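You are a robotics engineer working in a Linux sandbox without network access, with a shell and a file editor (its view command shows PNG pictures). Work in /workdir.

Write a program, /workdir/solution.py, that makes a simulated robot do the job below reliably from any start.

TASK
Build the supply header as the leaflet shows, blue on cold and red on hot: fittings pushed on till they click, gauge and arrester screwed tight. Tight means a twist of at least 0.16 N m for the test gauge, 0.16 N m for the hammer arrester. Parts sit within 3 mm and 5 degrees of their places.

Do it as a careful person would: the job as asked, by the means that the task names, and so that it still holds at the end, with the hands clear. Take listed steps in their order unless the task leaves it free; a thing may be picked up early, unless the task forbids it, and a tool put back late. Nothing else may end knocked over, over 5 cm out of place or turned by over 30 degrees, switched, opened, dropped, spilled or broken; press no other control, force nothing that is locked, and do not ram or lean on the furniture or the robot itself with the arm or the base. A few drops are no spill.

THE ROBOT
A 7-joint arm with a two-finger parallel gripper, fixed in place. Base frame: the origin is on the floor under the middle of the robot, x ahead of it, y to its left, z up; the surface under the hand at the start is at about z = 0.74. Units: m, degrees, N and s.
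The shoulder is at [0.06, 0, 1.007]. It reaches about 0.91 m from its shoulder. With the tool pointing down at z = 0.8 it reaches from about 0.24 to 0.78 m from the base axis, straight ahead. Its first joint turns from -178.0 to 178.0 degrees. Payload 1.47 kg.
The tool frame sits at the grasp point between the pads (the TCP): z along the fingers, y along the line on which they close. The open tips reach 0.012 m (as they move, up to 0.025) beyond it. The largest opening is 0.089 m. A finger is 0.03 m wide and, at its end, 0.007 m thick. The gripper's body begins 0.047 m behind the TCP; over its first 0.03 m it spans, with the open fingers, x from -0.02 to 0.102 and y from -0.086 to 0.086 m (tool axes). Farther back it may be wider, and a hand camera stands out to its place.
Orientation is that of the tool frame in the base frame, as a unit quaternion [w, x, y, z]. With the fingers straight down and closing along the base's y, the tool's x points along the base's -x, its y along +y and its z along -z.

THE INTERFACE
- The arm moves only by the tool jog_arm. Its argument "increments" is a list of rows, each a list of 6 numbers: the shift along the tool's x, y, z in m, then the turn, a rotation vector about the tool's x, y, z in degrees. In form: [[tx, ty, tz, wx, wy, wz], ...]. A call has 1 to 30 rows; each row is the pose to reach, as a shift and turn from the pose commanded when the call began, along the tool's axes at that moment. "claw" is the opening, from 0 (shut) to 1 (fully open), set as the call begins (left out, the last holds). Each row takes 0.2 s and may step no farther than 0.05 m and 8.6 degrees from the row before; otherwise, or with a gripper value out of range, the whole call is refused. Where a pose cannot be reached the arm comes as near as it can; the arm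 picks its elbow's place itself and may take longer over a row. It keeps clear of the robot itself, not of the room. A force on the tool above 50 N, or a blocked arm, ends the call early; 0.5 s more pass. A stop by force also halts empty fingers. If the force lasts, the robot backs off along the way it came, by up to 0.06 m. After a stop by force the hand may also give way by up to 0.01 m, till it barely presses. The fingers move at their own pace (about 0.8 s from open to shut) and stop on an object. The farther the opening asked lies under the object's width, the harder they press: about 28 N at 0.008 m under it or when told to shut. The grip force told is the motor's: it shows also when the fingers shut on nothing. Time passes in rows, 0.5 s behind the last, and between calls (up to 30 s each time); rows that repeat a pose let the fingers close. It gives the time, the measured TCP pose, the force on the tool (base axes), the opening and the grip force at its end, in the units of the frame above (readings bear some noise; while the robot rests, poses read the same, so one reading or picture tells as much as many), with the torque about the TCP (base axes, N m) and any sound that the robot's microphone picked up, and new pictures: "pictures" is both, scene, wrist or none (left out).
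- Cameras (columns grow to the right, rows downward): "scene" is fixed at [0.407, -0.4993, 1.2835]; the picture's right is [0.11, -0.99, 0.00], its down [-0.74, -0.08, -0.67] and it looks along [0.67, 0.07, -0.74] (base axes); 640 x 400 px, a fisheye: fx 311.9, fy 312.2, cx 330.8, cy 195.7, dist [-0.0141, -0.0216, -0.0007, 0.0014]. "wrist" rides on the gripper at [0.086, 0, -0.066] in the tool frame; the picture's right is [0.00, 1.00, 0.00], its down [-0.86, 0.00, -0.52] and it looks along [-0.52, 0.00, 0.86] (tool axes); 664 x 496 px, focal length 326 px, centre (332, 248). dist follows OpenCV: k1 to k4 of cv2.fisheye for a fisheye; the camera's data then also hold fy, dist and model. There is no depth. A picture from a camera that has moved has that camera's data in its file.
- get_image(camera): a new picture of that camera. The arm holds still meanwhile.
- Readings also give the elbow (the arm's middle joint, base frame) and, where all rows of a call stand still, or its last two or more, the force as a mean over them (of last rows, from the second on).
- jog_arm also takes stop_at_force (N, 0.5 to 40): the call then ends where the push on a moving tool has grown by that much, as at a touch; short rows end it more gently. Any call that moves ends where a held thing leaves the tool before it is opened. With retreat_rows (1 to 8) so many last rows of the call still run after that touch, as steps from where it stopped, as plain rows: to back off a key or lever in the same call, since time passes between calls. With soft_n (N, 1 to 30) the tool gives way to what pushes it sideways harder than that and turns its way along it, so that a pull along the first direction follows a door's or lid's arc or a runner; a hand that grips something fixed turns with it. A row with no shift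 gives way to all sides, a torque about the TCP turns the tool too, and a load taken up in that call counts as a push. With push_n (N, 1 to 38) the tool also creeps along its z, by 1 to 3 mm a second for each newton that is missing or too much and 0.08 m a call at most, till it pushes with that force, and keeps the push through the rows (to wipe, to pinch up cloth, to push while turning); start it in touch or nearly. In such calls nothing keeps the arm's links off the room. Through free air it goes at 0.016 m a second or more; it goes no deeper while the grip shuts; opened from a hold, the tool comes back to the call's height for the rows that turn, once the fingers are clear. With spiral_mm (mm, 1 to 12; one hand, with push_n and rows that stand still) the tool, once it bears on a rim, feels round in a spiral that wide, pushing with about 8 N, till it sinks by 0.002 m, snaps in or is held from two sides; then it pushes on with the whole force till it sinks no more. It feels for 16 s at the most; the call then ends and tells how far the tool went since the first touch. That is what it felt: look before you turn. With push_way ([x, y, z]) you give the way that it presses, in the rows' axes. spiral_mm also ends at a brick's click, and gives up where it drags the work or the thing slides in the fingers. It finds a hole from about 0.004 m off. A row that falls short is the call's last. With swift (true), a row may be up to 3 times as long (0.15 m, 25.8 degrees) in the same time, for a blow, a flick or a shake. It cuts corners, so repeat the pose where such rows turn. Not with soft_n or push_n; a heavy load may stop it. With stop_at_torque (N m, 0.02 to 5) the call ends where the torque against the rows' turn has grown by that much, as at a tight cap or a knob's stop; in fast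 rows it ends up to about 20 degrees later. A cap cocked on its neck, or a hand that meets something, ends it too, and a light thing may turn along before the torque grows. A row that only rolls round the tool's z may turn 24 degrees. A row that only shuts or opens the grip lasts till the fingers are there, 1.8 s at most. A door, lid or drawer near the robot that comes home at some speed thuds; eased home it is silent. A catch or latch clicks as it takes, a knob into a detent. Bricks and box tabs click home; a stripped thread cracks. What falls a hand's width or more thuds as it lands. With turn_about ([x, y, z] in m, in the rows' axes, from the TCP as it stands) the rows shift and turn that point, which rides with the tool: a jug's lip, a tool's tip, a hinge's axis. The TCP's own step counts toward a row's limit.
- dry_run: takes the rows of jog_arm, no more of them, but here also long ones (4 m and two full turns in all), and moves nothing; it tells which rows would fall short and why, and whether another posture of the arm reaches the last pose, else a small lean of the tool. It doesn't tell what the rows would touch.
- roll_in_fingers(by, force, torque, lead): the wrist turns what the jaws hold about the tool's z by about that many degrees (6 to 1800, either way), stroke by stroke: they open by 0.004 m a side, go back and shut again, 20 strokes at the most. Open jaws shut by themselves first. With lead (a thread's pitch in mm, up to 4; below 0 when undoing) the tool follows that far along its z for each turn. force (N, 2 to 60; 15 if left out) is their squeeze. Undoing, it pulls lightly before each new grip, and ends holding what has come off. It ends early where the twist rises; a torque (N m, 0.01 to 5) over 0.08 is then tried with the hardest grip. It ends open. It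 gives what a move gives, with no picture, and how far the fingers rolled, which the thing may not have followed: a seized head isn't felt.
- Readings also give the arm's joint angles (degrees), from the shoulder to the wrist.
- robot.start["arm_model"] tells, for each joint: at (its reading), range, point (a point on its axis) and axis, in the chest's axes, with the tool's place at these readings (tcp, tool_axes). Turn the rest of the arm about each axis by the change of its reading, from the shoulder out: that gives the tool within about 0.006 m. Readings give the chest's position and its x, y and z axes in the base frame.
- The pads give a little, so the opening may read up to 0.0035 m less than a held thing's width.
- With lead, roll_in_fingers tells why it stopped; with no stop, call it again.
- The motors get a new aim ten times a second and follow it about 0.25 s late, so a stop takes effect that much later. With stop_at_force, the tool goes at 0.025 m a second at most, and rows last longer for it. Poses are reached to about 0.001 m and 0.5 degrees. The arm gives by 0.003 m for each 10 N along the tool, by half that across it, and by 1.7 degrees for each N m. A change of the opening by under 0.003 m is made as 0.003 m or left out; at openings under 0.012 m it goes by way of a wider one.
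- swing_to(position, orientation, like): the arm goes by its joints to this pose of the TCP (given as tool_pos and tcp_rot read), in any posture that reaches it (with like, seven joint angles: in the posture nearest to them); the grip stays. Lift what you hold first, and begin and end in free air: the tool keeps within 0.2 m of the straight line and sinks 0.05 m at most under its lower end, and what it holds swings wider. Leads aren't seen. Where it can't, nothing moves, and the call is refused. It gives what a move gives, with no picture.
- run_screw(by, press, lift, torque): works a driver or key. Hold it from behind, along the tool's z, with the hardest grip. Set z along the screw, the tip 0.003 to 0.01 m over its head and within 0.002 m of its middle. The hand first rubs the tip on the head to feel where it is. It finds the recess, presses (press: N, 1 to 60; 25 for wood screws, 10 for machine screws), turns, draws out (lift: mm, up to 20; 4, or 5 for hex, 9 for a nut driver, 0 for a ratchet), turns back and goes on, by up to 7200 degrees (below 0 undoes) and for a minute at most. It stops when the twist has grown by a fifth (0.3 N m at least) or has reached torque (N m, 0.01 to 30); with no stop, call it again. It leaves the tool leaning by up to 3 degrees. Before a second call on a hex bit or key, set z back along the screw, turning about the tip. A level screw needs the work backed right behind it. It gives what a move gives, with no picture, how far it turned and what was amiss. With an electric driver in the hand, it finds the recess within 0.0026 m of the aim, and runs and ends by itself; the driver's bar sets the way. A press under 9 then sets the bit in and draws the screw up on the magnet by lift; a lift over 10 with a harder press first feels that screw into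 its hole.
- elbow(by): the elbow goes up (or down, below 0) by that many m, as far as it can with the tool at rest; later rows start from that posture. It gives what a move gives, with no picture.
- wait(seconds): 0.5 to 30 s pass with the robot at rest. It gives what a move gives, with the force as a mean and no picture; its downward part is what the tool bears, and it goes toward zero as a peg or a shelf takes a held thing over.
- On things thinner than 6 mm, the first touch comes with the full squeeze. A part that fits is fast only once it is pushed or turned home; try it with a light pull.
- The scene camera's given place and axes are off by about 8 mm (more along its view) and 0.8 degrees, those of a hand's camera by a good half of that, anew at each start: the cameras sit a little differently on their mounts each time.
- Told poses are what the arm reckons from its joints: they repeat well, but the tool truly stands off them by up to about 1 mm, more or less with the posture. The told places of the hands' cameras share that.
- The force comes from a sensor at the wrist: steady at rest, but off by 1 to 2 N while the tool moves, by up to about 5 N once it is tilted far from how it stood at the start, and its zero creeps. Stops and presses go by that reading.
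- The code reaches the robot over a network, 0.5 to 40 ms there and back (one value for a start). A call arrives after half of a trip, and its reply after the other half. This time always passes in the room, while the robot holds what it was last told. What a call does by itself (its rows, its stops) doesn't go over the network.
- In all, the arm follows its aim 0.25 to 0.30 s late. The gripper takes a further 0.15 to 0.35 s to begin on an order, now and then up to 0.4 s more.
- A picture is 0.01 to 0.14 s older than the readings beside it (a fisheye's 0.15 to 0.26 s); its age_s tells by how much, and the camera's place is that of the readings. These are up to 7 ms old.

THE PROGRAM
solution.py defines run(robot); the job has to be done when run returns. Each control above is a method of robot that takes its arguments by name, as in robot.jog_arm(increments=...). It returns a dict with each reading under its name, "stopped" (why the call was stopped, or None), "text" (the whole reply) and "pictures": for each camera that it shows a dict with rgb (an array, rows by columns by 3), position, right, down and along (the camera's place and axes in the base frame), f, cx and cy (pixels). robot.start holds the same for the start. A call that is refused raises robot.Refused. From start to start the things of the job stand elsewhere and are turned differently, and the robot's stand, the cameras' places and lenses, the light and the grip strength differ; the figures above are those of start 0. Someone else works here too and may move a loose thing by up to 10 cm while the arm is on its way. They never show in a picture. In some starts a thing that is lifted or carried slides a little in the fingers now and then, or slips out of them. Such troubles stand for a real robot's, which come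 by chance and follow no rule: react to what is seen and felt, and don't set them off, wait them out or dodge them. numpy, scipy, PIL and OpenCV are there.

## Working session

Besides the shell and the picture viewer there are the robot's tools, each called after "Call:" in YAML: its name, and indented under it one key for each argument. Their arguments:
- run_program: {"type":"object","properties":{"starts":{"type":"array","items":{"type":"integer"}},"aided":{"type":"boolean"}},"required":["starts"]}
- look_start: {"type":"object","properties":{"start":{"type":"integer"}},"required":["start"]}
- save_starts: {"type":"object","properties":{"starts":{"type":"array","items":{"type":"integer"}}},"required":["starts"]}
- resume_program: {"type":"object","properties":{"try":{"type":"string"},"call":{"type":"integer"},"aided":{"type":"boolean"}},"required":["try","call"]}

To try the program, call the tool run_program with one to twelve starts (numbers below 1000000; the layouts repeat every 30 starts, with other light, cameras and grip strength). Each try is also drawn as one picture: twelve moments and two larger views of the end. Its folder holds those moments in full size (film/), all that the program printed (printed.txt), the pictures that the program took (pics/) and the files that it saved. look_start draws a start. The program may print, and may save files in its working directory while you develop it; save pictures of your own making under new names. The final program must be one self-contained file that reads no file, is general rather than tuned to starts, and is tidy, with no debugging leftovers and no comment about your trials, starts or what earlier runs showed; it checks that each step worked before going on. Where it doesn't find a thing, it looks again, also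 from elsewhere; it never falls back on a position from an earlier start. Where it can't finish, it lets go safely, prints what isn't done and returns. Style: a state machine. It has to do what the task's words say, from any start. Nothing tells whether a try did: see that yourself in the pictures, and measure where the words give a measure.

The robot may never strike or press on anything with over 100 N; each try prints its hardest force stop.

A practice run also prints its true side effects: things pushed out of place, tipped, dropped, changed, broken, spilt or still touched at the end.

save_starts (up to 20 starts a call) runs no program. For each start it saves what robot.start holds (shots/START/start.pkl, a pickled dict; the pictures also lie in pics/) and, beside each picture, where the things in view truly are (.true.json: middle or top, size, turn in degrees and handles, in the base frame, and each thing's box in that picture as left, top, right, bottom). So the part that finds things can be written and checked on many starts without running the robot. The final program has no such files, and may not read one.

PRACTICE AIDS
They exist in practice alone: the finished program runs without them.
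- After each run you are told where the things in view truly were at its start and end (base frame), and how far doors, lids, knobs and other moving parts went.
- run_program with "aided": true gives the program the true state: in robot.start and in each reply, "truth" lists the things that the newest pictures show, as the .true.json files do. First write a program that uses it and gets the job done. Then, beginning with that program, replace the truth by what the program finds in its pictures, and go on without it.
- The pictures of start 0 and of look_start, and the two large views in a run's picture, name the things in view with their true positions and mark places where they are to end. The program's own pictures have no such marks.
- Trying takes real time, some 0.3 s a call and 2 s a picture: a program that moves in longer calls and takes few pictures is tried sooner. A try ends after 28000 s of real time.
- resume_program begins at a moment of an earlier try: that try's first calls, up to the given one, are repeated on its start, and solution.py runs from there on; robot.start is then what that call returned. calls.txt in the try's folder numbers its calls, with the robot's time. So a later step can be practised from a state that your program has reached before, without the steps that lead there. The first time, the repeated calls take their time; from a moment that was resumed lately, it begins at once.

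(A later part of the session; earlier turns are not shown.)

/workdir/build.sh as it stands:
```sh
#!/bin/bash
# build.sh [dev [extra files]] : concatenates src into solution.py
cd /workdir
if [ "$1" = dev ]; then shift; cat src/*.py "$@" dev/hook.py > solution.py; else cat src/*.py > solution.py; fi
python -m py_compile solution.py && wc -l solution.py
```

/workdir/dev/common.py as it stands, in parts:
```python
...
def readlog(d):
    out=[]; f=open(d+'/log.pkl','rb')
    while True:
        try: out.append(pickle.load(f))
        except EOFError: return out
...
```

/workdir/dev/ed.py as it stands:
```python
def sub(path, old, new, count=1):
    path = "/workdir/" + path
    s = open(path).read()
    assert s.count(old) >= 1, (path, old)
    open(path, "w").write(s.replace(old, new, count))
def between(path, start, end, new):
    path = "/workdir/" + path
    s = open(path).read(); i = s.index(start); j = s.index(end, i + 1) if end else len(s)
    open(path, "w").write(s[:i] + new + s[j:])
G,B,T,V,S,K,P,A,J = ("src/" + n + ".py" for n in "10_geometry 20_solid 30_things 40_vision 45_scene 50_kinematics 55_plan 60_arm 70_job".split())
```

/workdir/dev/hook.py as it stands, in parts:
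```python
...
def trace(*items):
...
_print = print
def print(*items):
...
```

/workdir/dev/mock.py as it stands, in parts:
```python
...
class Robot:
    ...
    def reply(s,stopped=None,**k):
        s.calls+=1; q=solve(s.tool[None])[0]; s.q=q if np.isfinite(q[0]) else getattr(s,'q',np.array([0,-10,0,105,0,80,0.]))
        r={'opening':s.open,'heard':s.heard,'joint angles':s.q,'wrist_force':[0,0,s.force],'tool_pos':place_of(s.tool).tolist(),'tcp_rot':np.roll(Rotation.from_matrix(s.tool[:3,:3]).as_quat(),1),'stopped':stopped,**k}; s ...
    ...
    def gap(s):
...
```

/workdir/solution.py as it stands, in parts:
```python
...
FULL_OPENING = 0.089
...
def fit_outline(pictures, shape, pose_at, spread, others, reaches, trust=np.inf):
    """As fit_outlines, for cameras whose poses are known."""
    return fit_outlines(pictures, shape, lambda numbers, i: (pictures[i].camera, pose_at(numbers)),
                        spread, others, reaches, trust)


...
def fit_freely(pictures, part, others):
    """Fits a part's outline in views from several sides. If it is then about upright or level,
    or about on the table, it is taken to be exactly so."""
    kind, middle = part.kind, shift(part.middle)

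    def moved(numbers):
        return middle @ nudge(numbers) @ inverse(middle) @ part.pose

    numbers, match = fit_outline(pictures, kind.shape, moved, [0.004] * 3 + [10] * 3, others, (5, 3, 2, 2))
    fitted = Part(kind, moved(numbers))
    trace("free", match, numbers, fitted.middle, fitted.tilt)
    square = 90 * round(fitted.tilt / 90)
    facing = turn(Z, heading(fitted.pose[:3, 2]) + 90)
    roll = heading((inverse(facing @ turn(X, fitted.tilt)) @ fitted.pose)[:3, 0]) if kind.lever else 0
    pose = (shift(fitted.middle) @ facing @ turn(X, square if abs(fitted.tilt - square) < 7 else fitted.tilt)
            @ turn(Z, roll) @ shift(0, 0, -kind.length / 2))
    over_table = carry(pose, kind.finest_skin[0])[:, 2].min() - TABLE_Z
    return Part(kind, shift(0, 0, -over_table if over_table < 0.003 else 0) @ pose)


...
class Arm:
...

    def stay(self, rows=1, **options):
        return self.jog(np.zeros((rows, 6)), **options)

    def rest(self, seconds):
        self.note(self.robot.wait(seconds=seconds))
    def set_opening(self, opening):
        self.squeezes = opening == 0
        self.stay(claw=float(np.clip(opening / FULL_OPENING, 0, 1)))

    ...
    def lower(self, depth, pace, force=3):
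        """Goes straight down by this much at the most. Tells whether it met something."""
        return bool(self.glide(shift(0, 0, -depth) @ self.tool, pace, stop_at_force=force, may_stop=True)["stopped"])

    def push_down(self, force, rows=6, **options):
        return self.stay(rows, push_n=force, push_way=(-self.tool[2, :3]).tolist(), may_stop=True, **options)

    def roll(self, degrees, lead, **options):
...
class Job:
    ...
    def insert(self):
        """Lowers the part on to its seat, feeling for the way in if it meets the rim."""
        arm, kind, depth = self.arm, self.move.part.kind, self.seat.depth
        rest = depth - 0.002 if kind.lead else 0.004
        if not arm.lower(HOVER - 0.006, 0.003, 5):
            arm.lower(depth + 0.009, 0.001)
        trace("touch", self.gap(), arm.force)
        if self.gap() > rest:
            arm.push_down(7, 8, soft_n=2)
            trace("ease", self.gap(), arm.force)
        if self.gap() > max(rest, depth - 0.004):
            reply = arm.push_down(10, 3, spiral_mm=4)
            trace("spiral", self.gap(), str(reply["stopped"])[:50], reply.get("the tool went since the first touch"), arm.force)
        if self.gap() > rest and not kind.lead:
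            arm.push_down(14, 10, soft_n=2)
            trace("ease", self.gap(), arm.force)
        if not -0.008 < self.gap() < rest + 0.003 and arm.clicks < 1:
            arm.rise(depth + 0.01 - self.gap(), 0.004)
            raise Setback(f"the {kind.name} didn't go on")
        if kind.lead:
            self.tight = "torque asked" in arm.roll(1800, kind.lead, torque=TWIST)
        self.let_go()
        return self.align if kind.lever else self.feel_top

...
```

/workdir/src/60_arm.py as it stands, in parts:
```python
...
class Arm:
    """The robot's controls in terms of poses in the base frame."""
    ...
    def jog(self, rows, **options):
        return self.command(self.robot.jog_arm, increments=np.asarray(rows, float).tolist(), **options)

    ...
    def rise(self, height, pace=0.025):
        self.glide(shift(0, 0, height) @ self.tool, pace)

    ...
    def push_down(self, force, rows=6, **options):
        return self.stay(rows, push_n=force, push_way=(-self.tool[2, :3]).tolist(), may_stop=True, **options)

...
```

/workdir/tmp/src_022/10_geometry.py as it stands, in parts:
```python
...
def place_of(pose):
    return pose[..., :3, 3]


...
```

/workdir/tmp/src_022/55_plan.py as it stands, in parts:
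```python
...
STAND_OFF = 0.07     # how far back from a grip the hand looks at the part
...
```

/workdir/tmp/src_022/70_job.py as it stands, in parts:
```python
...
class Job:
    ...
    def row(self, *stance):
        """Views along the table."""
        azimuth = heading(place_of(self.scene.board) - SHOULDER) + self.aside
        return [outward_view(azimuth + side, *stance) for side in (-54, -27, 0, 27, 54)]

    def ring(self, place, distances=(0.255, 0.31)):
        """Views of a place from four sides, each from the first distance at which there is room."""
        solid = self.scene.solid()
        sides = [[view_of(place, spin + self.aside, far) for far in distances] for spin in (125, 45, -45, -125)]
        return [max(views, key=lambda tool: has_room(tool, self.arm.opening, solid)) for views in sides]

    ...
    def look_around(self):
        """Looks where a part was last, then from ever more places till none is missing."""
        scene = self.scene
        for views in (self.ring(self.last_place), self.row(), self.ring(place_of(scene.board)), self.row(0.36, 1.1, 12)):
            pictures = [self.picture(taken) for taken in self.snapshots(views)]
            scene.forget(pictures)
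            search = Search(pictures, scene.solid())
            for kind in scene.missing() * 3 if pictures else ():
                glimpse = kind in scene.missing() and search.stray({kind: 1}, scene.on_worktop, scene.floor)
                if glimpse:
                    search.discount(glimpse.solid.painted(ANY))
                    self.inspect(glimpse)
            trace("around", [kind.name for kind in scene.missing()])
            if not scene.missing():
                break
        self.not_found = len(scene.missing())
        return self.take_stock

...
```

Call:
resume_program:
  try: "022_start34"
  call: 991
  aided: true

```text
start 34: the program ran to its end; ended at 2074 s after 8 calls; force stops 0; side effects: none; picture: runs/024_start34/film.png
truly, at the start (base frame, m): blue shut-off valve middle [0.567, 0.385, 0.751], turned -116.0 degrees; blue pipe tail middle [0.75, 0.54, 0.785], turned -90.0 degrees; brass end cap middle [0.814, 0.304, 0.754], turned 173.0 degrees; blue shut-off valve middle [0.46, 0.467, 0.751], turned -153.0 degrees; blue pipe tail middle [0.75, 0.49, 0.785], turned -90.0 degrees; brass end cap middle [0.559, 0.219, 0.754], turned -179.0 degrees; brass end cap middle [0.611, 0.493, 0.754], turned -39.0 degrees; test gauge middle [0.676, 0.476, 0.764], turned -108.0 degrees; red shut-off valve middle [0.764, 0.011, 0.751], turned 116.0 degrees; red pipe tail middle [0.75, -0.16, 0.785], turned -90.0 degrees; brass end cap middle [0.681, -0.243, 0.754], turned 124.0 degrees; red shut-off valve middle [0.529, 0.02, 0.751], turned 101.0 degrees; red pipe tail middle [0.75, -0.11, 0.785], turned -90.0 degrees; brass end cap middle [0.611, -0.016, 0.754], turned -60.0 degrees; brass end cap middle [0.619,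 -0.112, 0.754], turned 101.0 degrees; hammer arrester middle [0.839, 0.235, 0.754], turned 106.0 degrees
truly, at the end (base frame, m): blue shut-off valve middle [0.693, 0.305, 0.833], turned -90.0 degrees; blue pipe tail middle [0.75, 0.54, 0.785], turned -90.0 degrees; brass end cap middle [0.62, 0.225, 0.816], turned 67.0 degrees; blue shut-off valve middle [0.693, 0.23, 0.833], turned -90.0 degrees; blue pipe tail middle [0.7, 0.305, 0.885], turned -96.0 degrees; brass end cap middle [0.7, 0.155, 0.816], turned -159.0 degrees; brass end cap middle [0.611, 0.493, 0.754], turned -39.0 degrees; test gauge middle [0.7, 0.07, 0.826], turned -131.0 degrees; red shut-off valve middle [0.613, 0.15, 0.833], turned -90.0 degrees; red pipe tail middle [0.75, -0.16, 0.785], turned -90.0 degrees; brass end cap middle [0.681, -0.243, 0.754], turned 124.0 degrees; red shut-off valve middle [0.613, 0.075, 0.833], turned -92.0 degrees; red pipe tail middle [0.75, -0.11, 0.785], turned -90.0 degrees; brass end cap middle [0.611, -0.016, 0.754], turned -60.0 degrees; brass end cap middle [0.619, -0.112, 0.754], turned 101.0 degrees; hammer arrester middle [0.62, 0.31, 0.853], turned -177.0 degrees
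0 [0.6 0.5 0.6] [0.55, 0.49, 0.74] None None [0.7029, 0.3056, 0.95] [-0.0002  0.0004  0.0001]
18 [ 0.8  0.5 17. ] [0.64, 0.43, 12.25] None None [0.7052, 0.3068, 0.9495] [ 0.0002  0.0007 -0.0009]
28 [-0.4 -0.1 27. ] [-1.35, -0.48, 24.83] None None [0.705, 0.3069, 0.9491] [0.0006 0.0011 0.0001]
38 [-0.1  0.3  2.1] [-2.09, -0.78, 33.41] stopped in row 4: the arm was blocked (hand on something outside); the commanded pose is now the measured one None [0.7053, 0.3071, 0.9499] [ 0.     -0.     -0.0005]
more [-2.4 -0.9  7.1] None None None [0.7053, 0.3072, 0.9499] [ 0.0005  0.0001 -0.0003]
more [-3.9 -1.7 10.4] None None None [0.7052, 0.3072, 0.9498] [ 0.0002 -0.0001 -0.001 ]
more [-6.  -2.6 14.7] None None None [0.7051, 0.3073, 0.9497] [ 0.0001  0.0011 -0.0012]
[0.5 0.5 0.1] 0
```

```bash
cd /workdir; cat > dev/x_push.py <<'E'


def run(robot):
    arm = Arm(robot)
    arm.squeezes = True
    def show(name, r):
        _print(name, arm.force, r.get("mean force"), r["stopped"], r.get("heard"), r["tool_pos"], r["tcp_rot"], r["t"])
    for force in (18, 28, 38):
        show(force, arm.push_down(force, soft_n=2))
    for depth in (0.0, 0.016, 0.03):
        if arm.clicks < 1:
            down = -arm.tool[2, :3]
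            rows = np.linspace(np.zeros(6), np.r_[depth * down, 0, 0, 0], 15)[1:]
            show(depth, arm.jog(rows, push_n=38, push_way=down.tolist(), may_stop=True, soft_n=2))
    arm.rise(STAND_OFF, 0.01)
    _print(arm.force, arm.clicks)
E
./build.sh dev dev/x_push.py
```

```text
1963 solution.py
```

Call:
resume_program:
  try: "022_start34"
  call: 991
  aided: true

```text
start 34: the program ran to its end; ended at 2074 s after 5 calls; force stops 0; side effects: none; picture: runs/025_start34/film.png
truly, at the start (base frame, m): blue shut-off valve middle [0.567, 0.385, 0.751], turned -116.0 degrees; blue pipe tail middle [0.75, 0.54, 0.785], turned -90.0 degrees; brass end cap middle [0.814, 0.304, 0.754], turned 173.0 degrees; blue shut-off valve middle [0.46, 0.467, 0.751], turned -153.0 degrees; blue pipe tail middle [0.75, 0.49, 0.785], turned -90.0 degrees; brass end cap middle [0.559, 0.219, 0.754], turned -179.0 degrees; brass end cap middle [0.611, 0.493, 0.754], turned -39.0 degrees; test gauge middle [0.676, 0.476, 0.764], turned -108.0 degrees; red shut-off valve middle [0.764, 0.011, 0.751], turned 116.0 degrees; red pipe tail middle [0.75, -0.16, 0.785], turned -90.0 degrees; brass end cap middle [0.681, -0.243, 0.754], turned 124.0 degrees; red shut-off valve middle [0.529, 0.02, 0.751], turned 101.0 degrees; red pipe tail middle [0.75, -0.11, 0.785], turned -90.0 degrees; brass end cap middle [0.611, -0.016, 0.754], turned -60.0 degrees; brass end cap middle [0.619, -0.112, 0.754], turned 101.0 degrees; hammer arrester middle [0.839, 0.235, 0.754], turned 106.0 degrees
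truly, at the end (base frame, m): blue shut-off valve middle [0.693, 0.305, 0.833], turned -90.0 degrees; blue pipe tail middle [0.75, 0.54, 0.785], turned -90.0 degrees; brass end cap middle [0.62, 0.225, 0.816], turned 67.0 degrees; blue shut-off valve middle [0.693, 0.23, 0.833], turned -90.0 degrees; blue pipe tail middle [0.7, 0.305, 0.884], turned -95.0 degrees; brass end cap middle [0.7, 0.155, 0.816], turned -159.0 degrees; brass end cap middle [0.611, 0.493, 0.754], turned -39.0 degrees; test gauge middle [0.7, 0.07, 0.826], turned -131.0 degrees; red shut-off valve middle [0.613, 0.15, 0.833], turned -90.0 degrees; red pipe tail middle [0.75, -0.16, 0.785], turned -90.0 degrees; brass end cap middle [0.681, -0.243, 0.754], turned 124.0 degrees; red shut-off valve middle [0.613, 0.075, 0.833], turned -92.0 degrees; red pipe tail middle [0.75, -0.11, 0.785], turned -90.0 degrees; brass end cap middle [0.611, -0.016, 0.754], turned -60.0 degrees; brass end cap middle [0.619, -0.112, 0.754], turned 101.0 degrees; hammer arrester middle [0.62, 0.31, 0.853], turned -177.0 degrees
18 [ 0.8  0.6 16.6] [0.55, 0.36, 12.21] None None [0.705, 0.3067, 0.9496] [-0.085, 0.862, -0.498, 0.048] 2064.4
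28 [-0.5 -0.2 27.3] [-1.49, -0.62, 24.97] None None [0.7049, 0.307, 0.9492] [-0.091, 0.861, -0.497, 0.052] 2066.2
38 [0.5 0.4 3.1] [-1.74, -0.54, 34.49] stopped in row 6: the arm was blocked (hand on something outside); the commanded pose is now the measured one None [0.7051, 0.3072, 0.95] [-0.097, 0.86, -0.497, 0.056] 2068.5
0.0 [0.  0.4 1.5] [-4.49, -1.85, 29.35] stopped in row 14: the arm was blocked (hand on something outside); the commanded pose is now the measured one snap [0.7029, 0.3057, 0.9487] [-0.116, 0.859, -0.495, 0.068] 2072.4
[0.3 0.5 0.1] 1
```

```bash
cd /workdir; cat > dev/x_push.py <<'E'


def run(robot):
    arm = Arm(robot)
    arm.squeezes = True
    def show(name, r):
        _print(name, arm.force, r.get("mean force"), r["stopped"], r.get("heard"), r["tool_pos"], r["tcp_rot"], r["t"], [l for l in r["text"].split("\n") if "hard" in l])
    for force in (18, 28):
        show(force, arm.push_down(force, soft_n=2))
    for depth in (0.0, 0.016):
        down = -arm.tool[2, :3]
        rows = np.linspace(np.zeros(6), np.r_[depth * down, 0, 0, 0], 15)[1:]
        show(depth, arm.jog(rows, push_n=28, push_way=down.tolist(), may_stop=True, soft_n=2))
    show(38, arm.jog(rows, push_n=38, push_way=down.tolist(), may_stop=True, soft_n=2))
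    arm.rise(STAND_OFF, 0.01)
    _print(arm.force, arm.clicks)
E
./build.sh dev dev/x_push.py; cat tmp/t7_ctx7.txt
```

```text
1963 solution.py
0 21 PARK v0_0 A4_4 A30^60 A0>0 G0>0 c15>15 c0>0 v0_0 v30^60 v30>30 v30^60 v0>0 v0_0 v30^60 v0>0 v30^60 v0>0 t0>0 t0>0 t15>15 t30>30 c0>0 c0>0 c15>15 c0>0
1 20 A4_4 A30^60 A0>0 G15^15 G0>0 c0>0 c0>0 v30^60 v0>0 v0_0 v30^60 v0>0 v15_15 v30^60 v0>0 v30^60 v0>0 t15>15 t30>30 t0>0 t0>0 c0>0 c15>15 c0>0 c0>0
2 35 A30^60 A0>0 G0>0 c0>0 c0>0 v15_15 v30^60 v0>0 v34e_34 v30^60 v0>0 v0_0 v30^60 v0>0 v0_0 v30^60 v0>0 t15>15 t15>15 t15>15 t15>15 c0>0 c0>0 c0>0 c0>0
3 23 PARK c0^0 A30^60 A0>0 G0>0 c15>15 c15>15 v30^60 v30>30 v15_15 v30^60 v0>0 v0_0 v30^60 v0>0 v30^60 v0>0 t15>15 t15>15 t0>0 t0>0 c0>0 c0>0 c0>0 c15>15
4 26 PARK c30^30 PARK v15_15 A19_15 A30^60 A0>0 G15^15 G0>0 c15>15 c0>0 v0_0 v30^60 v30>30p10 v30^60 v0>0p10 v15_15 v30^60 v0>0 v30^60 v0>0 t30>30p10 t45>45p10 t0>0 t15>15 c15>15p10 c15>15p10 c0>0 c0>0
5 38 PARK c45^45 A4_4 A30^60 A0>0 G0>0 c0>0 c0>0 v4e_4 v0_0 v30^60 v0>0 v30^60 v0>0 v4e_4 v30^60 v0>0 tight v45_45 v30^60 v0>0 t15>15 t30>30 t0>0 t0>0 c15>15 c0>0 c15>15 c0>0
6 17 A30^60 A0>0 G0>0 c15>15 c0>0 v0_0 v30^60 v0>0 v15_15 v30^60 v0>0 v30^60 v0>0 v30^60 v0>0 t0>0 t0>0 t15>15 t30>30 c0>0 c0>0 c0>0 c0>0
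7 43 A30^60 A0>0 G15^15 G0>0 c0>0 c0>0 v3e_3 v38s10_38 v30^60 v0>0 v30^60 v0>0 v30^60 v0>0 v0_0 v30^60 v0>0 t15>15 t15>15 t15>15 t15>15 c0>0 c0>0 c15>15 c0>0
8 32 A19_19 A30^60 A0>0 G0>0 c0>0 c0>0 v11_0 v30^60 v0>0 v30^60 v0>0 v15_15 v30^60 v0>0 v0_0 v30^60 v0>0 t15>15 t15>15 t0>0 t0>0 c0>0 c15>15 c15>15 c30^30 c0>0
9 18 A4_4 A30^60 A0>0 G0>0 c0>0 c15>15 v0_0 v0_0 v30^60 v30>30 v30^60 v0>0 v15_15 v0_0 v30^60 v0>0 v30^60 v0>0 t15>15 t15>15 t15>15 t15>15 c0>0 c0>0 c0>0 c0>0
10 30 A4_4 A30^60 A0>0 G0>0 c15>15 tight c0>0 v4e_4 v15_15 v30^60 v0>0 v30^60 v0>0 v0>0 v30^60 v0>0 t15>15 t15>15 t0>0 t0>0 c15>15 c0>0 c0>0 c45^45 c0>0
11 23 PARK c45^45 PARK v0^0 A30^60 A0>0 G0>0 c0>0 c0>0 v30^60 v0>0 v30^60 v0>0 v0>0 v30^60 v0>0 t15>15 t15>15 t15>15 t15>15 c30^30 c0>0 c0>0 c15>15 c0>0
12 24 PARK c15^15 A30^60 A0>0 G0>0 c15>15 c0>0 v0_0 v30^60 v0>0 v30^60 v0>0 v30^60 v0>0 v15_15 v30^60 v0>0 t30>30p10 t30>30 t0>0 t0>0 tight c15>15p10 tight c0>0 c15>15 c45^45 c0>0
13 26 PARK v30_30 A30^60 A0>0 G0>0 c0>0 c0>0 v0_0 v30^60 v0>0 v30^60 v0>0 v30^60 v0>0 v11e_11 v30^60 v0>0 t30>30p10 t30>30 t0>0 t0>0 c15>15p10 c15>15 c0>0 c0>0
14 43 A30^60 A0>0 G15^15 G0>0 c15>15 c0>0 v30^60 v0>0 v33e_34 v30^60 v0>0 v19e_19 v30^60 v0>0 v30^60 v0>0 t15>15 t15>15 t15>15 t15>15 c0>0 c0>0 c0>0 c15>15
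15 31 A30^60 A0>0 G0>0 c0>0 c0>0 v23s10_23 v30^60 v0>0 v30^60 v0>0 v30^60 v0>0 v30^60 v0>0 t15>15 t30>30 t0>0 t0>0 c0>0 c0>0 c0>0 c0>0
16 23 PARK c0^0 A30^60 A0>0 G0>0 c15>15 c0>0 v15_15 v30^60 v0>0 v15_15 v30^60 v0>0 v30^60 v0>0 v15_15 v30^60 v0>0 t30>30p10 t30>30 t0>0 t0>0 c15>15p10 c0>0 c0>0 c0>0
17 20 A11_0 A30^60 A0>0 G0>0 c0>0 c0>0 v30^60 v0>0 v30^60 v0>0 v0_0 v30^60 v0>0 v30^60 v0>0 t0>0 t0>0 t15>15 t30>30 c15>15 c0>0 c45^45 c0>0 c0>0
18 17 A4_4 A30^60 A0>0 G0>0 c15>15 c0>0 v0_0 v30^60 v15>15 v30^60 v0>0 v30^60 v0>0 v30^60 v0>0 t15>15 t15>15 t15>15 t15>15 c0>0 c0>0 c0>0 c0>0
19 25 A32_30 A30^60 A0>0 G0>0 c15>15 tight c15>15 v30_30 v4e_4 v0_0 v30^60 LOOP v0>0 v15_15 v30^60 v0>0 v30^60 v0>0 t30>30p10 t30>30 t0>0 t0>0 c15>15p10 c0>0 c0>0 c15>15
20 19 A4_4 A30^60 A0>0 G0>0 c0>0 c15>15 v30^60 v0>0 v30^60 v0>0 v15_15 v0_0 v30^60 v0>0 v30^60 v0>0 t15>15 t15>15 t15>15 t15>15 c0>0 c0>0 c0>0 c0>0
21 27 A4_4 A30^60 A0>0 G15^15 G0>0 c0>0 c0>0 v15_15 v12e_12 v30^60 v0>0 v30^60 v0>0 v0_0 v30^60 v0>0 v30^60 v0>0 t15>15 t30>30 t0>0 t0>0 c15>15 c0>0 c0>0 c15>15
22 17 A16_16 A30^60 A0>0 tight G0>0 c0>0 c15>15 v0_0 v30^60 v0>0 v15_15 v30^60 v0>0 v0_0 v15_15 v30^60 v0>0 v30^60 v0>0 t15>15 t15>15 t15>15 t15>15 c0>0 c0>0 c0>0 c30^30 c0>0
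23 30 A30^60 A0>0 G0>0 c15>15 c15>15 v0_0 v30^60 v0>0 v30^60 v0>0 v30^60 v0>0 v34es19_34 v30^60 v0>0 t15>15 t15>15 t15>15 t15>15 c0>0 c0>0 c0>0 c0>0
24 26 PARK v0^0 PARK c15^15 A30^60 A0>0 G30^30 G0>0 c15>15 c0>0 v0>0 v3e_3 v30^60 v0>0 v15_15 v30^60 v0>0 v30^60 v0>0 t15>15 t30>30 t0>0 t0>0 c0>0 c45^45 c0>0 c0>0 c0>0
25 17 A30^60 A0>0 G0>0 c0>0 c0>0 v15_15 v30^60 v0>0 v30^60 v0>0 v15_15 v30^60 v0>0 v30^60 v0>0 t15>15 t15>15 t15>15 t15>15 c0>0 c15>15 c0>0 c15>15
26 31 A30^60 A0>0 G0>0 c0>0 c0>0 v30^60 v0>0 v37s30_38 v0_0 v30^60 v0>0 v30^60 v0>0 v15_15 v30^60 v0>0 t15>15 t15>15 t15>15 t15>15 c15>15 c0>0 c0>0 c0>0
27 31 A4_4 A30^60 A0>0 G0>0 c0>0 c0>0 v0_0 v0_0 v30^60 v0>0 v30^60 v0>0 v30_30 v30^60 v0>0 v22_22 v0_0 v30^60 v0>0 t15>15 t15>15 t15>15 t15>15 c15>15 c0>0 c0>0 c0>0
28 24 PARK c45^45 PARK c15^15 PARK v0_0 A4_4 A30^60 A0>0 G15^15 G0>0 c15>15 c0>0 v0_0 v30^60 v0>0 v30^60 v0>0 v30^60 v0>0 v30^60 v0>0 t30>30p10 t30>30 t0>0 t0>0 c15>15p10 c0>0 c0>0 c0>0
29 21 PARK c0^0 A11_0 A30^60 A0>0 G0>0 c0>0 c15>15 v0_0 v0_0 v30^60 v0>0 v30^60 v0>0 v12e_12 v30^60 v0>0 v30^60 v0>0 t15>15 t15>15 t0>0 t0>0 c15>15 c0>0 c0>0 c0>0
```

Call:
resume_program:
  try: "022_start34"
  call: 991
  aided: true

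```text
start 34: the program ran to its end; ended at 2079 s after 6 calls; force stops 0; side effects: none; picture: runs/026_start34/film.png
truly, at the start (base frame, m): blue shut-off valve middle [0.567, 0.385, 0.751], turned -116.0 degrees; blue pipe tail middle [0.75, 0.54, 0.785], turned -90.0 degrees; brass end cap middle [0.814, 0.304, 0.754], turned 173.0 degrees; blue shut-off valve middle [0.46, 0.467, 0.751], turned -153.0 degrees; blue pipe tail middle [0.75, 0.49, 0.785], turned -90.0 degrees; brass end cap middle [0.559, 0.219, 0.754], turned -179.0 degrees; brass end cap middle [0.611, 0.493, 0.754], turned -39.0 degrees; test gauge middle [0.676, 0.476, 0.764], turned -108.0 degrees; red shut-off valve middle [0.764, 0.011, 0.751], turned 116.0 degrees; red pipe tail middle [0.75, -0.16, 0.785], turned -90.0 degrees; brass end cap middle [0.681, -0.243, 0.754], turned 124.0 degrees; red shut-off valve middle [0.529, 0.02, 0.751], turned 101.0 degrees; red pipe tail middle [0.75, -0.11, 0.785], turned -90.0 degrees; brass end cap middle [0.611, -0.016, 0.754], turned -60.0 degrees; brass end cap middle [0.619, -0.112, 0.754], turned 101.0 degrees; hammer arrester middle [0.839, 0.235, 0.754], turned 106.0 degrees
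truly, at the end (base frame, m): blue shut-off valve middle [0.693, 0.305, 0.833], turned -90.0 degrees; blue pipe tail middle [0.75, 0.54, 0.785], turned -90.0 degrees; brass end cap middle [0.62, 0.225, 0.816], turned 67.0 degrees; blue shut-off valve middle [0.693, 0.23, 0.833], turned -90.0 degrees; blue pipe tail middle [0.7, 0.305, 0.884], turned -95.0 degrees; brass end cap middle [0.7, 0.155, 0.816], turned -159.0 degrees; brass end cap middle [0.611, 0.493, 0.754], turned -39.0 degrees; test gauge middle [0.7, 0.07, 0.826], turned -131.0 degrees; red shut-off valve middle [0.613, 0.15, 0.833], turned -90.0 degrees; red pipe tail middle [0.75, -0.16, 0.785], turned -90.0 degrees; brass end cap middle [0.681, -0.243, 0.754], turned 124.0 degrees; red shut-off valve middle [0.613, 0.075, 0.833], turned -92.0 degrees; red pipe tail middle [0.75, -0.11, 0.785], turned -90.0 degrees; brass end cap middle [0.611, -0.016, 0.754], turned -60.0 degrees; brass end cap middle [0.619, -0.112, 0.754], turned 101.0 degrees; hammer arrester middle [0.62, 0.31, 0.853], turned -177.0 degrees
18 [ 0.8  0.6 16.6] [0.55, 0.36, 12.21] None None [0.705, 0.3067, 0.9496] [-0.085, 0.862, -0.498, 0.048] 2064.4 []
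28 [-0.5 -0.2 27.3] [-1.49, -0.62, 24.97] None None [0.7049, 0.307, 0.9492] [-0.091, 0.861, -0.497, 0.052] 2066.2 []
0.0 [-0.5 -0.2 28.2] [-0.4, -0.08, 27.86] None None [0.7048, 0.3072, 0.9492] [-0.091, 0.861, -0.497, 0.053] 2069.6 []
0.016 [ 2.3  1.5 30.1] None None None [0.7044, 0.3068, 0.9489] [-0.095, 0.861, -0.497, 0.055] 2073.0 []
38 [-0.1  0.1  2.7] None stopped in row 14: the arm was blocked (hand on something outside); the commanded pose is now the measured one snap [0.7014, 0.3053, 0.9488] [-0.105, 0.86, -0.496, 0.06] 2076.9 []
[0.5 0.5 0.2] 1
```

```bash
cd /workdir/dev; export OMP_NUM_THREADS=1 OPENBLAS_NUM_THREADS=1; python - <<'E'
from ed import *
sub(A,'''    def push_down(self, force, rows=6, **options):
        return self.stay(rows, push_n=force, push_way=(-self.tool[2, :3]).tolist(), may_stop=True, **options)
''','''    def push_down(self, force, rows, pace=0.0, **options):
        """Presses straight down with this force; with a pace, a few newtons harder."""
        down = -self.tool[2, :3]
        self.jog(np.outer(np.arange(1, rows + 1), np.r_[pace * down, 0, 0, 0]),
                 push_n=force, push_way=down.tolist(), may_stop=True, **options)
''')
sub(A,'''    def stay(self, rows=1, **options):
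        return self.jog(np.zeros((rows, 6)), **options)

''','')
sub(A,'''        self.stay(claw=float(np.clip(opening / FULL_OPENING, 0, 1)))''','''        self.jog(np.zeros((1, 6)), claw=float(np.clip(opening / FULL_OPENING, 0, 1)))''')
sub(J,'''        for force in (18, 28, 38):
            if arm.clicks < 1:
                arm.push_down(force, soft_n=2)
                trace("push", arm.force, arm.clicks)
        if arm.clicks < 1:
            arm.lower(0.003, 0.0003, 9)
''','''        for force, rows, pace in ((18, 6, 0), (28, 6, 0), (38, 6, 0), (38, 14, 0.001)):
            if arm.clicks < 1:
                arm.push_down(force, rows, pace, soft_n=2)
                trace("push", arm.force, arm.clicks)
''')
sub(J,'''            reply = arm.push_down(10, 3, spiral_mm=4)
            trace("spiral", self.gap(), str(reply["stopped"])[:50], reply.get("the tool went since the first touch"), arm.force)
''','''            arm.push_down(10, 3, spiral_mm=4)
            trace("spiral", self.gap(), arm.force)
''')
sub(S,'''    numbers, match = fit_outline(pictures, kind.shape, moved, [0.004] * 3 + [10] * 3, others, (5, 3, 2, 2))''','''    numbers, _ = fit_outline(pictures, kind.shape, moved, [0.004] * 3 + [10] * 3, others, (5, 3, 2, 2))''')
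sub(S,'''trace("free", match, numbers,''','''trace("free", numbers,''')
E
cd ..; cat > build.sh <<'E'
#!/bin/bash
# build.sh [dev [extra files]] : concatenates src into solution.py; the plain build drops the trace lines
cd /workdir
if [ "$1" = dev ]; then shift; cat src/*.py "$@" dev/hook.py > solution.py; else cat src/*.py | grep -v '^ *trace(' > solution.py; fi
python -m py_compile solution.py && wc -l solution.py
E
./build.sh; grep -n "trace" solution.py; awk 'length>120{print FILENAME": "FNR": "length}' solution.py; python -m pyflakes solution.py 2>&1 | head; grep -n "stay(" solution.py; tail -c 300 solution.py | cat -A | tail -4
python - <<'E'
import ast,re
src=open('/workdir/solution.py').read(); t=ast.parse(src)
names=[n.name for n in ast.walk(t) if isinstance(n,(ast.FunctionDef,ast.ClassDef))]
names+=[x.id for n in t.body if isinstance(n,ast.Assign) for tg in n.targets for x in ast.walk(tg) if isinstance(x,ast.Name)]
for n in names:
    if len(re.findall(r'\b'+n+r'\b',src))<2: print('unused',n)
for f in ast.walk(t):
    if isinstance(f,ast.FunctionDef):
        st={x.id for x in ast.walk(f) if isinstance(x,ast.Name) and isinstance(x.ctx,ast.Store)}|{a.arg for a in f.args.args}
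        ld={x.id for x in ast.walk(f) if isinstance(x,ast.Name) and isinstance(x.ctx,ast.Load)}
        for n in st-ld-{'_','self'}: print('unused local',f.name,n)
E
cat dev/mock.py | head -80
```

```text
1844 solution.py
solution.py: 1571: 121
python3.13: No module named pyflakes
        except job.troubles as trouble:$
            print(trouble)$
            job.efforts += 1$
            state = job.recover if job.efforts < MOST_EFFORTS + 4 else job.finish$
unused run
unused __add__
unused __post_init__
# crude stand-in for the robot, to exercise rare branches offline:  mock.py layout seed drop_rate fail_rate
from common import *
import traceback
n,seed,DROP,FAIL=int(sys.argv[1]),int(sys.argv[2]),float(sys.argv[3]),float(sys.argv[4])
rng=np.random.default_rng(seed); LOG=open(f'/workdir/tmp/mock{n}_{seed}.txt','w')
def log(*a): print(*[v.round(3).tolist() if isinstance(v,np.ndarray) else round(v,3) if isinstance(v,float) else v for v in a],file=LOG,flush=True)
S.trace=log; S.print=lambda *a:log('##',*a,traceback.format_exc() if isinstance(a[0],ValueError) else '')
COL=np.zeros((9,3))
for c,a,b,_,_,lev,_ in SHADES[::-1]:
    v=np.array([a,0,b]); COL[c]=np.clip(110*np.exp(v-v.max()+lev)-4,0,255)
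COL[ANY]=COL[DARK]
class Refused(Exception): pass
class Robot:
    Refused=Refused
    def __init__(s):
        s.sc=load_scene(n); s.sc.loose=true_layout(n)[1]; s.sc.props[0]=s.sc.props[0].painted(WHITE)
        s.tool=shift(0.4255,-0.1053,1.071)@turn(Y,180); s.open=0.0887; s.held=None; s.on={}; s.heard=None; s.force=0; s.calls=0; s.fall=None; s.start=s.reply()
    def reply(s,stopped=None,**k):
        s.calls+=1; q=solve(s.tool[None])[0]; s.q=q if np.isfinite(q[0]) else getattr(s,'q',np.array([0,-10,0,105,0,80,0.]))
        r={'opening':s.open,'heard':s.heard,'joint angles':s.q,'wrist_force':[0,0,s.force],'tool_pos':place_of(s.tool).tolist(),'tcp_rot':np.roll(Rotation.from_matrix(s.tool[:3,:3]).as_quat(),1),'stopped':stopped,**k}; s.heard=None; s.force=0; return r
    def seat_under(s,p):
        for i,seat in enumerate(SEATS):
            P=seat.pose(s.sc.board)
            if seat.kind is p.kind and norm((place_of(P)-place_of(p.pose))[:2])<0.004 and abs(P[2,3]-p.pose[2,3])<0.06 and (i not in s.on or s.on[i][0] is p) and p.tilt<8: return i,P
        return None,None
    def gap(s):
        if s.held:
            p=s.held; p.pose=s.tool@s.inhand; i,P=s.seat_under(p)
            if i is not None: return p.pose[2,3]-P[2,3]-(s.block or (0.007 if p.kind.lead else 0.001))
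            return carry(p.pose,p.kind.fine_skin[0])[:,2].min()-TABLE_Z+0.003 if s.lifted else 1
        if s.open<0.002:
            tip=carry(s.tool,np.array([[0,0,tip_reach(0)]]))[0]
            for p,_ in list(s.on.values())[::-1]:
                if norm((tip-p.middle)[:2])<0.012 and abs(tip[2]-p.pose[2,3]-p.kind.length)<0.01: return tip[2]-p.pose[2,3]-p.kind.length-0.007*np.sin(np.radians(lean(s.tool)))
        return 1
    def scatter(s,p,far):
        for _ in range(2000):
            poses=p.kind.resting_poses(); poses=poses[rng.integers(len(poses))]; P=turn(Z,rng.uniform(0,360))@poses[rng.integers(len(poses))]
            if rng.random()<0.25: P=turn(rng.normal(size=3),60)@P; P=shift(-Part(p.kind,P).middle)@P
            P=shift(*(p.middle[:2]+rng.uniform(-far,far,2)),0)@P; pts=carry(P,p.kind.fine_skin[0]); up=TABLE_Z-pts[:,2].min()
            if BOARD.only([0]).at(s.sc.board).distance(pts*[1,1,0]+[0,0,TABLE_Z+0.005]).min()<0: up+=PLATE_TOP
            if s.sc.solid(p).distance(pts+(up+0.001)*Z).min()>0 and norm((p.middle-SHOULDER)[:2])<0.88: p.pose=shift(0,0,up)@P; log('>> lands',p.kind.name,p.middle,round(p.tilt)); return
    def release(s,fell=False):
        p=s.held; s.held=None; i,P=s.seat_under(p)
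        if i is not None and not fell:
            if i not in s.on:
                yaw=heading((inverse(P)@p.pose)[:3,0]); p.pose=shift(0,0,s.block or 0.001*(not p.kind.lead))@P@turn(Z,yaw+rng.normal()*2); s.on[i]=[p,False]
            s.sc.loose.append(p); return
        s.sc.loose.append(p); low=carry(p.pose,p.kind.fine_skin[0])[:,2].min()-TABLE_Z
        if fell or low>0.02 or min(abs(p.tilt-a) for a in (0,90,180))>10: s.scatter(p,0.1 if fell else 0.01)
        else: p.pose=shift(0,0,-low)@p.pose
    def claw(s,o):
        if o>s.open:
            if s.held: s.release()
            s.open=o; return
        if s.held: return
        for p in s.sc.loose:
            x,y,z=carry(inverse(s.tool)@p.pose,p.kind.fine_skin[0]).T; m=(abs(x)<0.015)&(z<0.022)&(z>-0.02)&(abs(y)<s.open/2+0.002)
            if m.sum()>5 and np.ptp(y[m])>o:
                s.open=np.ptp(y[m])-0.001; p.pose=shift(-s.tool[:3,1]*(y[m].max()+y[m].min())/2)@p.pose; s.held=p; s.sc.loose.remove(p); s.inhand=inverse(s.tool)@p.pose; s.lifted=False
                s.fall=rng.integers(3,40) if rng.random()<DROP else None; s.block=0.017 if rng.random()<FAIL else 0; s.z0=s.tool[2,3]; return
        s.open=o
    def jog_arm(s,increments,claw=None,stop_at_force=None,push_n=None,**k):
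        assert 1<=len(increments)<=30; d=np.diff(np.vstack([np.zeros(6),increments]),axis=0)
        if not (norm(d[:,:3])<=0.05).all() or not (norm(d[:,3:])<=8.6).all(): raise Refused('step too long')
        if claw is not None: s.claw(claw*0.089)
        T0=s.tool
        if push_n:
            s.tool=shift(0,0,-min(s.gap(),0.08))@s.tool; s.gap()
            for rec in s.on.values():
                if not s.held and norm((place_of(s.tool)-rec[0].middle)[:2])<0.02 and not rec[1] and abs(s.tool[2,3]-0.025-rec[0].pose[2,3]-rec[0].kind.length)<0.008 and push_n>20 and rng.random()>FAIL*2: rec[1]=True; s.heard='snap'; rec[0].pose=shift(0,0,-0.001)@rec[0].pose
            return s.reply()
        for row in increments:
            s.tool=T0@nudge(row); g=s.gap()
            if s.held:
                s.lifted|=s.tool[2,3]>s.z0+0.01; i=[i for i,r in s.on.items() if r[0] is s.held]
                if i and s.tool[2,3]>s.z0+0.001:
                    if s.on[i[0]][1]: s.force=-9
                    else: del s.on[i[0]]
                if s.fall is not None and not i and any(row):
```

```bash
cd /workdir/dev; export OMP_NUM_THREADS=1 OPENBLAS_NUM_THREADS=1; python - <<'E'
from ed import *
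sub(J,'''        for views in (self.ring(self.last_place), self.row(), self.ring(place_of(scene.board)), self.row(0.36, 1.1, 12)):
''','''        board = place_of(scene.board)
        for views in (self.ring(self.last_place), self.row(), self.ring(board), self.row(0.36, 1.1, 12)):
''')
sub('/workdir/dev/mock.py',"r={'opening':s.open,","r={'text':'','opening':s.open,")
E
(timeout 560 python t4.py 0 1 2 3 4 5 6 7 8 9 10 11 12 13 14 > ../tmp/t4a.txt 2>&1 &) ; timeout 560 python t4.py 15 16 17 18 19 20 21 22 23 24 25 26 27 28 29 > ../tmp/t4b.txt 2>&1; sleep 10; cat ../tmp/t4a.txt ../tmp/t4b.txt | cut -c1-200
```

```text
0 True True [-0.7  0.6  0.1] [  90. -299. -180.] [ 89. 301.  -0.] [ 0.8  3.2  5.7 12.6] [3.5 1.5] []
1 True True [-0.5 -0.5 -0. ] [ 90. 300.  -0.] [  90. -301.    0.] [ 0.7  3.1  6.2 15.5] [3.  1.5] []
2 True True [0.2 1.1 0.1] [ 90. 302.  -0.] [  91. -299.    0.] [-17.   3.] 0 [ 0.8  3.8  5.9 13.4] [3.1 2. ] []
3 True True [0.6 0.2 0. ] [ 91. 301.  -0.] [  91. -300. -180.] [ 0.8  3.2  5.7 13.5] [3.3 3. ] []
4 True True [ 1.1 -0.5 -0. ] [ 92. 300.  -0.] [  92. -301.    0.] [ 0.8  3.3  5.3 12.9] [3.4 2.5] []
5 True True [ 0.6 -0.3 -0. ] [ 91. 300.  -0.] [  91. -301.    0.] [ 0.7  2.7  5.9 13.5] [2.6 1.5] []
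6 True True [0.4 1.  0. ] [  91. -299.    0.] [ 91. 301.   0.] [ 0.7  2.5  5.  12.3] [2.2 1.5] []
7 True True [ 0.2 -0.2 -0.1] [  90. -301.    0.] [ 91. 300.  -0.] [ 0.6  2.8  5.2 11.6] [2.5 1. ] []
8 True True [ 0.2 -0.4 -0.1] [ 91. 300.  -0.] [  90. -301.    0.] [ 0.8  3.   4.7 12.8] [2.5 1. ] []
9 True True [ 0.2 -0.1  0. ] [ 91. 300.  -0.] [  91. -301.    0.] [-17.  -1.] 0 [ 0.7  3.2  4.2 11.6] [1.9 1.5] []
10 True True [-0.2 -0.8 -0.1] [ 91. 300.  -0.] [  89. -301.    0.] [ 0.8  2.3  4.  11.9] [2.5 1. ] []
11 True True [0.7 1.7 0.2] [ 91. 303. 180.] [  92. -299. -180.] [-10.  13.] 1 [ 0.7  2.9  4.3 11.7] [3.3 2.5] []
12 True True [-0.1 -0.1 -0. ] [ 90. 300.  -0.] [  91. -300.   -0.] [-17.   0.] 0 [0.7 2.9 4.4 9.8] [2.1 1.5] []
13 True True [0.5 0.1 0. ] [ 91. 300.  -0.] [  91. -300.    0.] [ 0.6  2.4  5.3 11.5] [2.2 1. ] []
14 True True [-0.8  0.3 -0. ] [ 89. 300.  -0.] [  89. -300. -180.] [ 0.6  3.1  4.9 10.8] [2.3 1. ] []
15 True True [-0.5 -0.7 -0.1] [ 90. 300.  -0.] [  90. -301.   -0.] [-18.  -2.] 0 [ 0.6  3.   6.3 12.9] [2.3 1.5] []
16 True True [ 1.5 -0.3 -0.1] [ 93. 300.  -0.] [  92. -301.   -0.] [ 0.7  3.   5.5 14.7] [3.4 2. ] []
17 True True [0.1 0.4 0. ] [  90. -299.    0.] [ 91. 300.  -0.] [-17.   1.] 0 [ 0.8  3.3  5.8 14.1] [2.8 1.5] []
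18 True True [-0.5  0.6  0.1] [  90. -300. -180.] [ 89. 301.  -0.] [ 0.8  3.9  6.4 13.8] [2.7 2.5] []
19 True True [-0.6 -0.5 -0. ] [ 90. 299.  -0.] [  90. -301.   -0.] [ 0.7  3.3  5.1 12.3] [2.7 1. ] []
20 True True [-0.4  0.4  0.1] [  90. -300. -180.] [ 89. 300.  -0.] [ 0.5  3.7  5.3 10.9] [2.3 2. ] []
21 True True [0.1 0.3 0. ] [ 91. 301.  -0.] [  91. -300.   -0.] [ 0.7  2.9  5.5 16.2] [2.7 2. ] []
22 True True [1.9 0.1 0. ] [  93. -301.    0.] [ 92. 301.  -0.] [ 0.7  3.4  5.3 10.3] [3.6 1. ] []
23 True True [0.3 0.7 0.1] [ 90. 301.  -0.] [  91. -300.    0.] [ 0.7  3.3  5.2 12.2] [2.3 1.5] []
24 True True [ 0.1 -1.2 -0.1] [ 91. 299.  -0.] [  90. -301.  180.] [ 0.7  2.9  5.6 13.7] [2.9 2. ] []
25 True True [-0.3 -0.2 -0. ] [ 90. 300.  -0.] [  90. -301.    0.] [0.8 3.2 4.4 8.5] [2.2 1.5] []
26 True True [1.2 0.4 0. ] [  92. -300.    0.] [ 92. 301.  -0.] [0.5 3.3 4.6 9.8] [4. 4.] []
27 True True [0.2 1.4 0.1] [  91. -298.    0.] [ 90. 302.  -0.] [-17.   1.] 1 [ 0.5  2.5  4.9 11.2] [2.8 1.5] []
28 True True [ 0.6 -0.5 -0. ] [ 91. 300.  -0.] [  91. -301.   -0.] [ 0.7  3.   4.3 13.8] [2.7 1. ] []
29 True True [ 0.4 -0.1 -0. ] [  90. -300.    0.] [ 91. 301.  -0.] [0.8 3.5 3.8 9.8] [2.4 1. ] []Traceback (most recent call last):
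  File "<stdin>", line 6, in <module>
  File "/workdir/dev/ed.py", line 3, in sub
    s = open(path).read()
        ~~~~^^^^^^
FileNotFoundError: [Errno 2] No such file or directory: '/workdir//workdir/dev/mock.py'
```

```bash
cd /workdir/dev; export OMP_NUM_THREADS=1 OPENBLAS_NUM_THREADS=1; python - <<'E'
from common import *
import collections
H=collections.Counter(); R=collections.Counter(); shown=False
for d in sorted(glob.glob('/workdir/runs/022*')):
    for n,a,r in readlog(d):
        if isinstance(r,dict):
            if r.get('heard'): H[str(r['heard'])]+=1
            if n=='roll_in_fingers':
                R[str(r['stopped'])[:110]]+=1
                if not shown: print(r['text']); shown=True
print(H); [print(v,k) for k,v in R.items()]
E
```

```text
t: 291.7
tool_pos: [0.5695, 0.0089, 0.869]
tcp_rot: [-0.004, -0.258, 0.966, -0.001]
wrist_force: [0.0, 0.1, 0.4]
mean force: [-0.06, 0.16, 0.55]
ft_torque: [0.0, 0.0, 0.01]
opening: 0.0424
grasp_force: 0.1
joint angles: [10.4, 14.6, -9.8, 115.7, 2.8, 50.4, 149.2]
elbow: [0.183, 0.0142, 1.2782]
chest position: [0.0001, -0.0001, 1.0069]
chest axes: [[1.0, 0.0, 0.0], [0.0, 1.0, 0.0], [0.0, 0.0, 1.0]]
fingers rolled: 1020.0
strokes: 7
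Counter({'snap': 154, 'thud': 4})
22 None
22 the twist at the wrist rose to the torque asked for
```

```bash
cd /workdir/dev; export OMP_NUM_THREADS=1 OPENBLAS_NUM_THREADS=1; sed -i "s/r={'opening':s.open,/r={'text':'','opening':s.open,/" mock.py; grep -n "board = place_of(scene.board)" ../src/70_job.py; (timeout 560 python mock.py 4 71 0.12 0.1 > ../tmp/m1.txt 2>&1 &); timeout 560 python mock.py 22 72 0.12 0.1 > ../tmp/m2.txt 2>&1; sleep 5; tail -3 ../tmp/m1.txt ../tmp/m2.txt; grep "##" ../tmp/mock4_71.txt | cut -c1-120 | tr '\n' ';'; echo; grep "##" ../tmp/mock22_72.txt | cut -c1-120 | tr '\n' ';'
```

```text
132:        board = place_of(scene.board)
## found 16 parts ;## the hammer arrester didn't go on ;## the hammer arrester may not be fast ;## the part has left the fingers ;## the hammer arrester didn't go on ;## 1: the hammer arrester is on ;## 2: the test gauge is on ;## 3: the end cap is on ;## 4: the end cap is on ;## force ;## the blue valve may not be fast ;## 5: the blue valve is on ;## the part has left the fingers ;## the blue valve has fallen off ;## 6: the blue valve is on ;## the part has left the fingers ;## the part has left the fingers ;## 7: the red valve is on ;## the part has left the fingers ;## the red valve has fallen off ;## the red valve didn't go on ;## 8: the red valve is on ;## 9: the blue tail is on ;## 10: the blue tail is on ;## 11: the red tail is on ;## 12: the red tail is on ;## 13: the end cap is on ;## the end cap didn't go on ;## 14: the end cap is on ;## 15: the end cap is on ;## 16: the end cap is on ;## the header is built ;
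## found 16 parts ;## the hammer arrester may not be fast ;## 1: the hammer arrester is on ;## 2: the test gauge is on ;## 3: the end cap is on ;## the part has left the fingers ;## the end cap has fallen off ;## the part has left the fingers ;## the end cap didn't go on ;## 4: the end cap is on ;## the part has left the fingers ;## 5: the blue valve is on ;## the blue valve didn't go on ;## the part has left the fingers ;## 6: the blue valve is on ;## the part has left the fingers ;## force ;## the red valve may not be fast ;## the part has left the fingers ;## 7: the red valve is on ;## 8: the red valve is on ;## 9: the blue tail is on ;## 10: the blue tail is on ;## the red tail didn't go on ;## the part has left the fingers ;## the red tail has fallen off ;## 11: the red tail is on ;## 12: the red tail is on ;## 13: the end cap is on ;## the end cap didn't go on ;## the end cap didn't go on ;## the part has left the fingers ;## the end cap has fallen off ;tail: option used in invalid context -- 3
```

```bash
cd /workdir; ./build.sh; grep -c trace solution.py; awk 'length>120' solution.py | wc -l; cp solution.py tmp/solution_final_a.py; cp -r src tmp/src_final_a; pkill -f mock.py; free -m
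```

```text
1845 solution.py
0
0
               total        used        free      shared  buff/cache   available
Mem:            3984         383        3378          13         456        3601
Swap:              0           0           0
```

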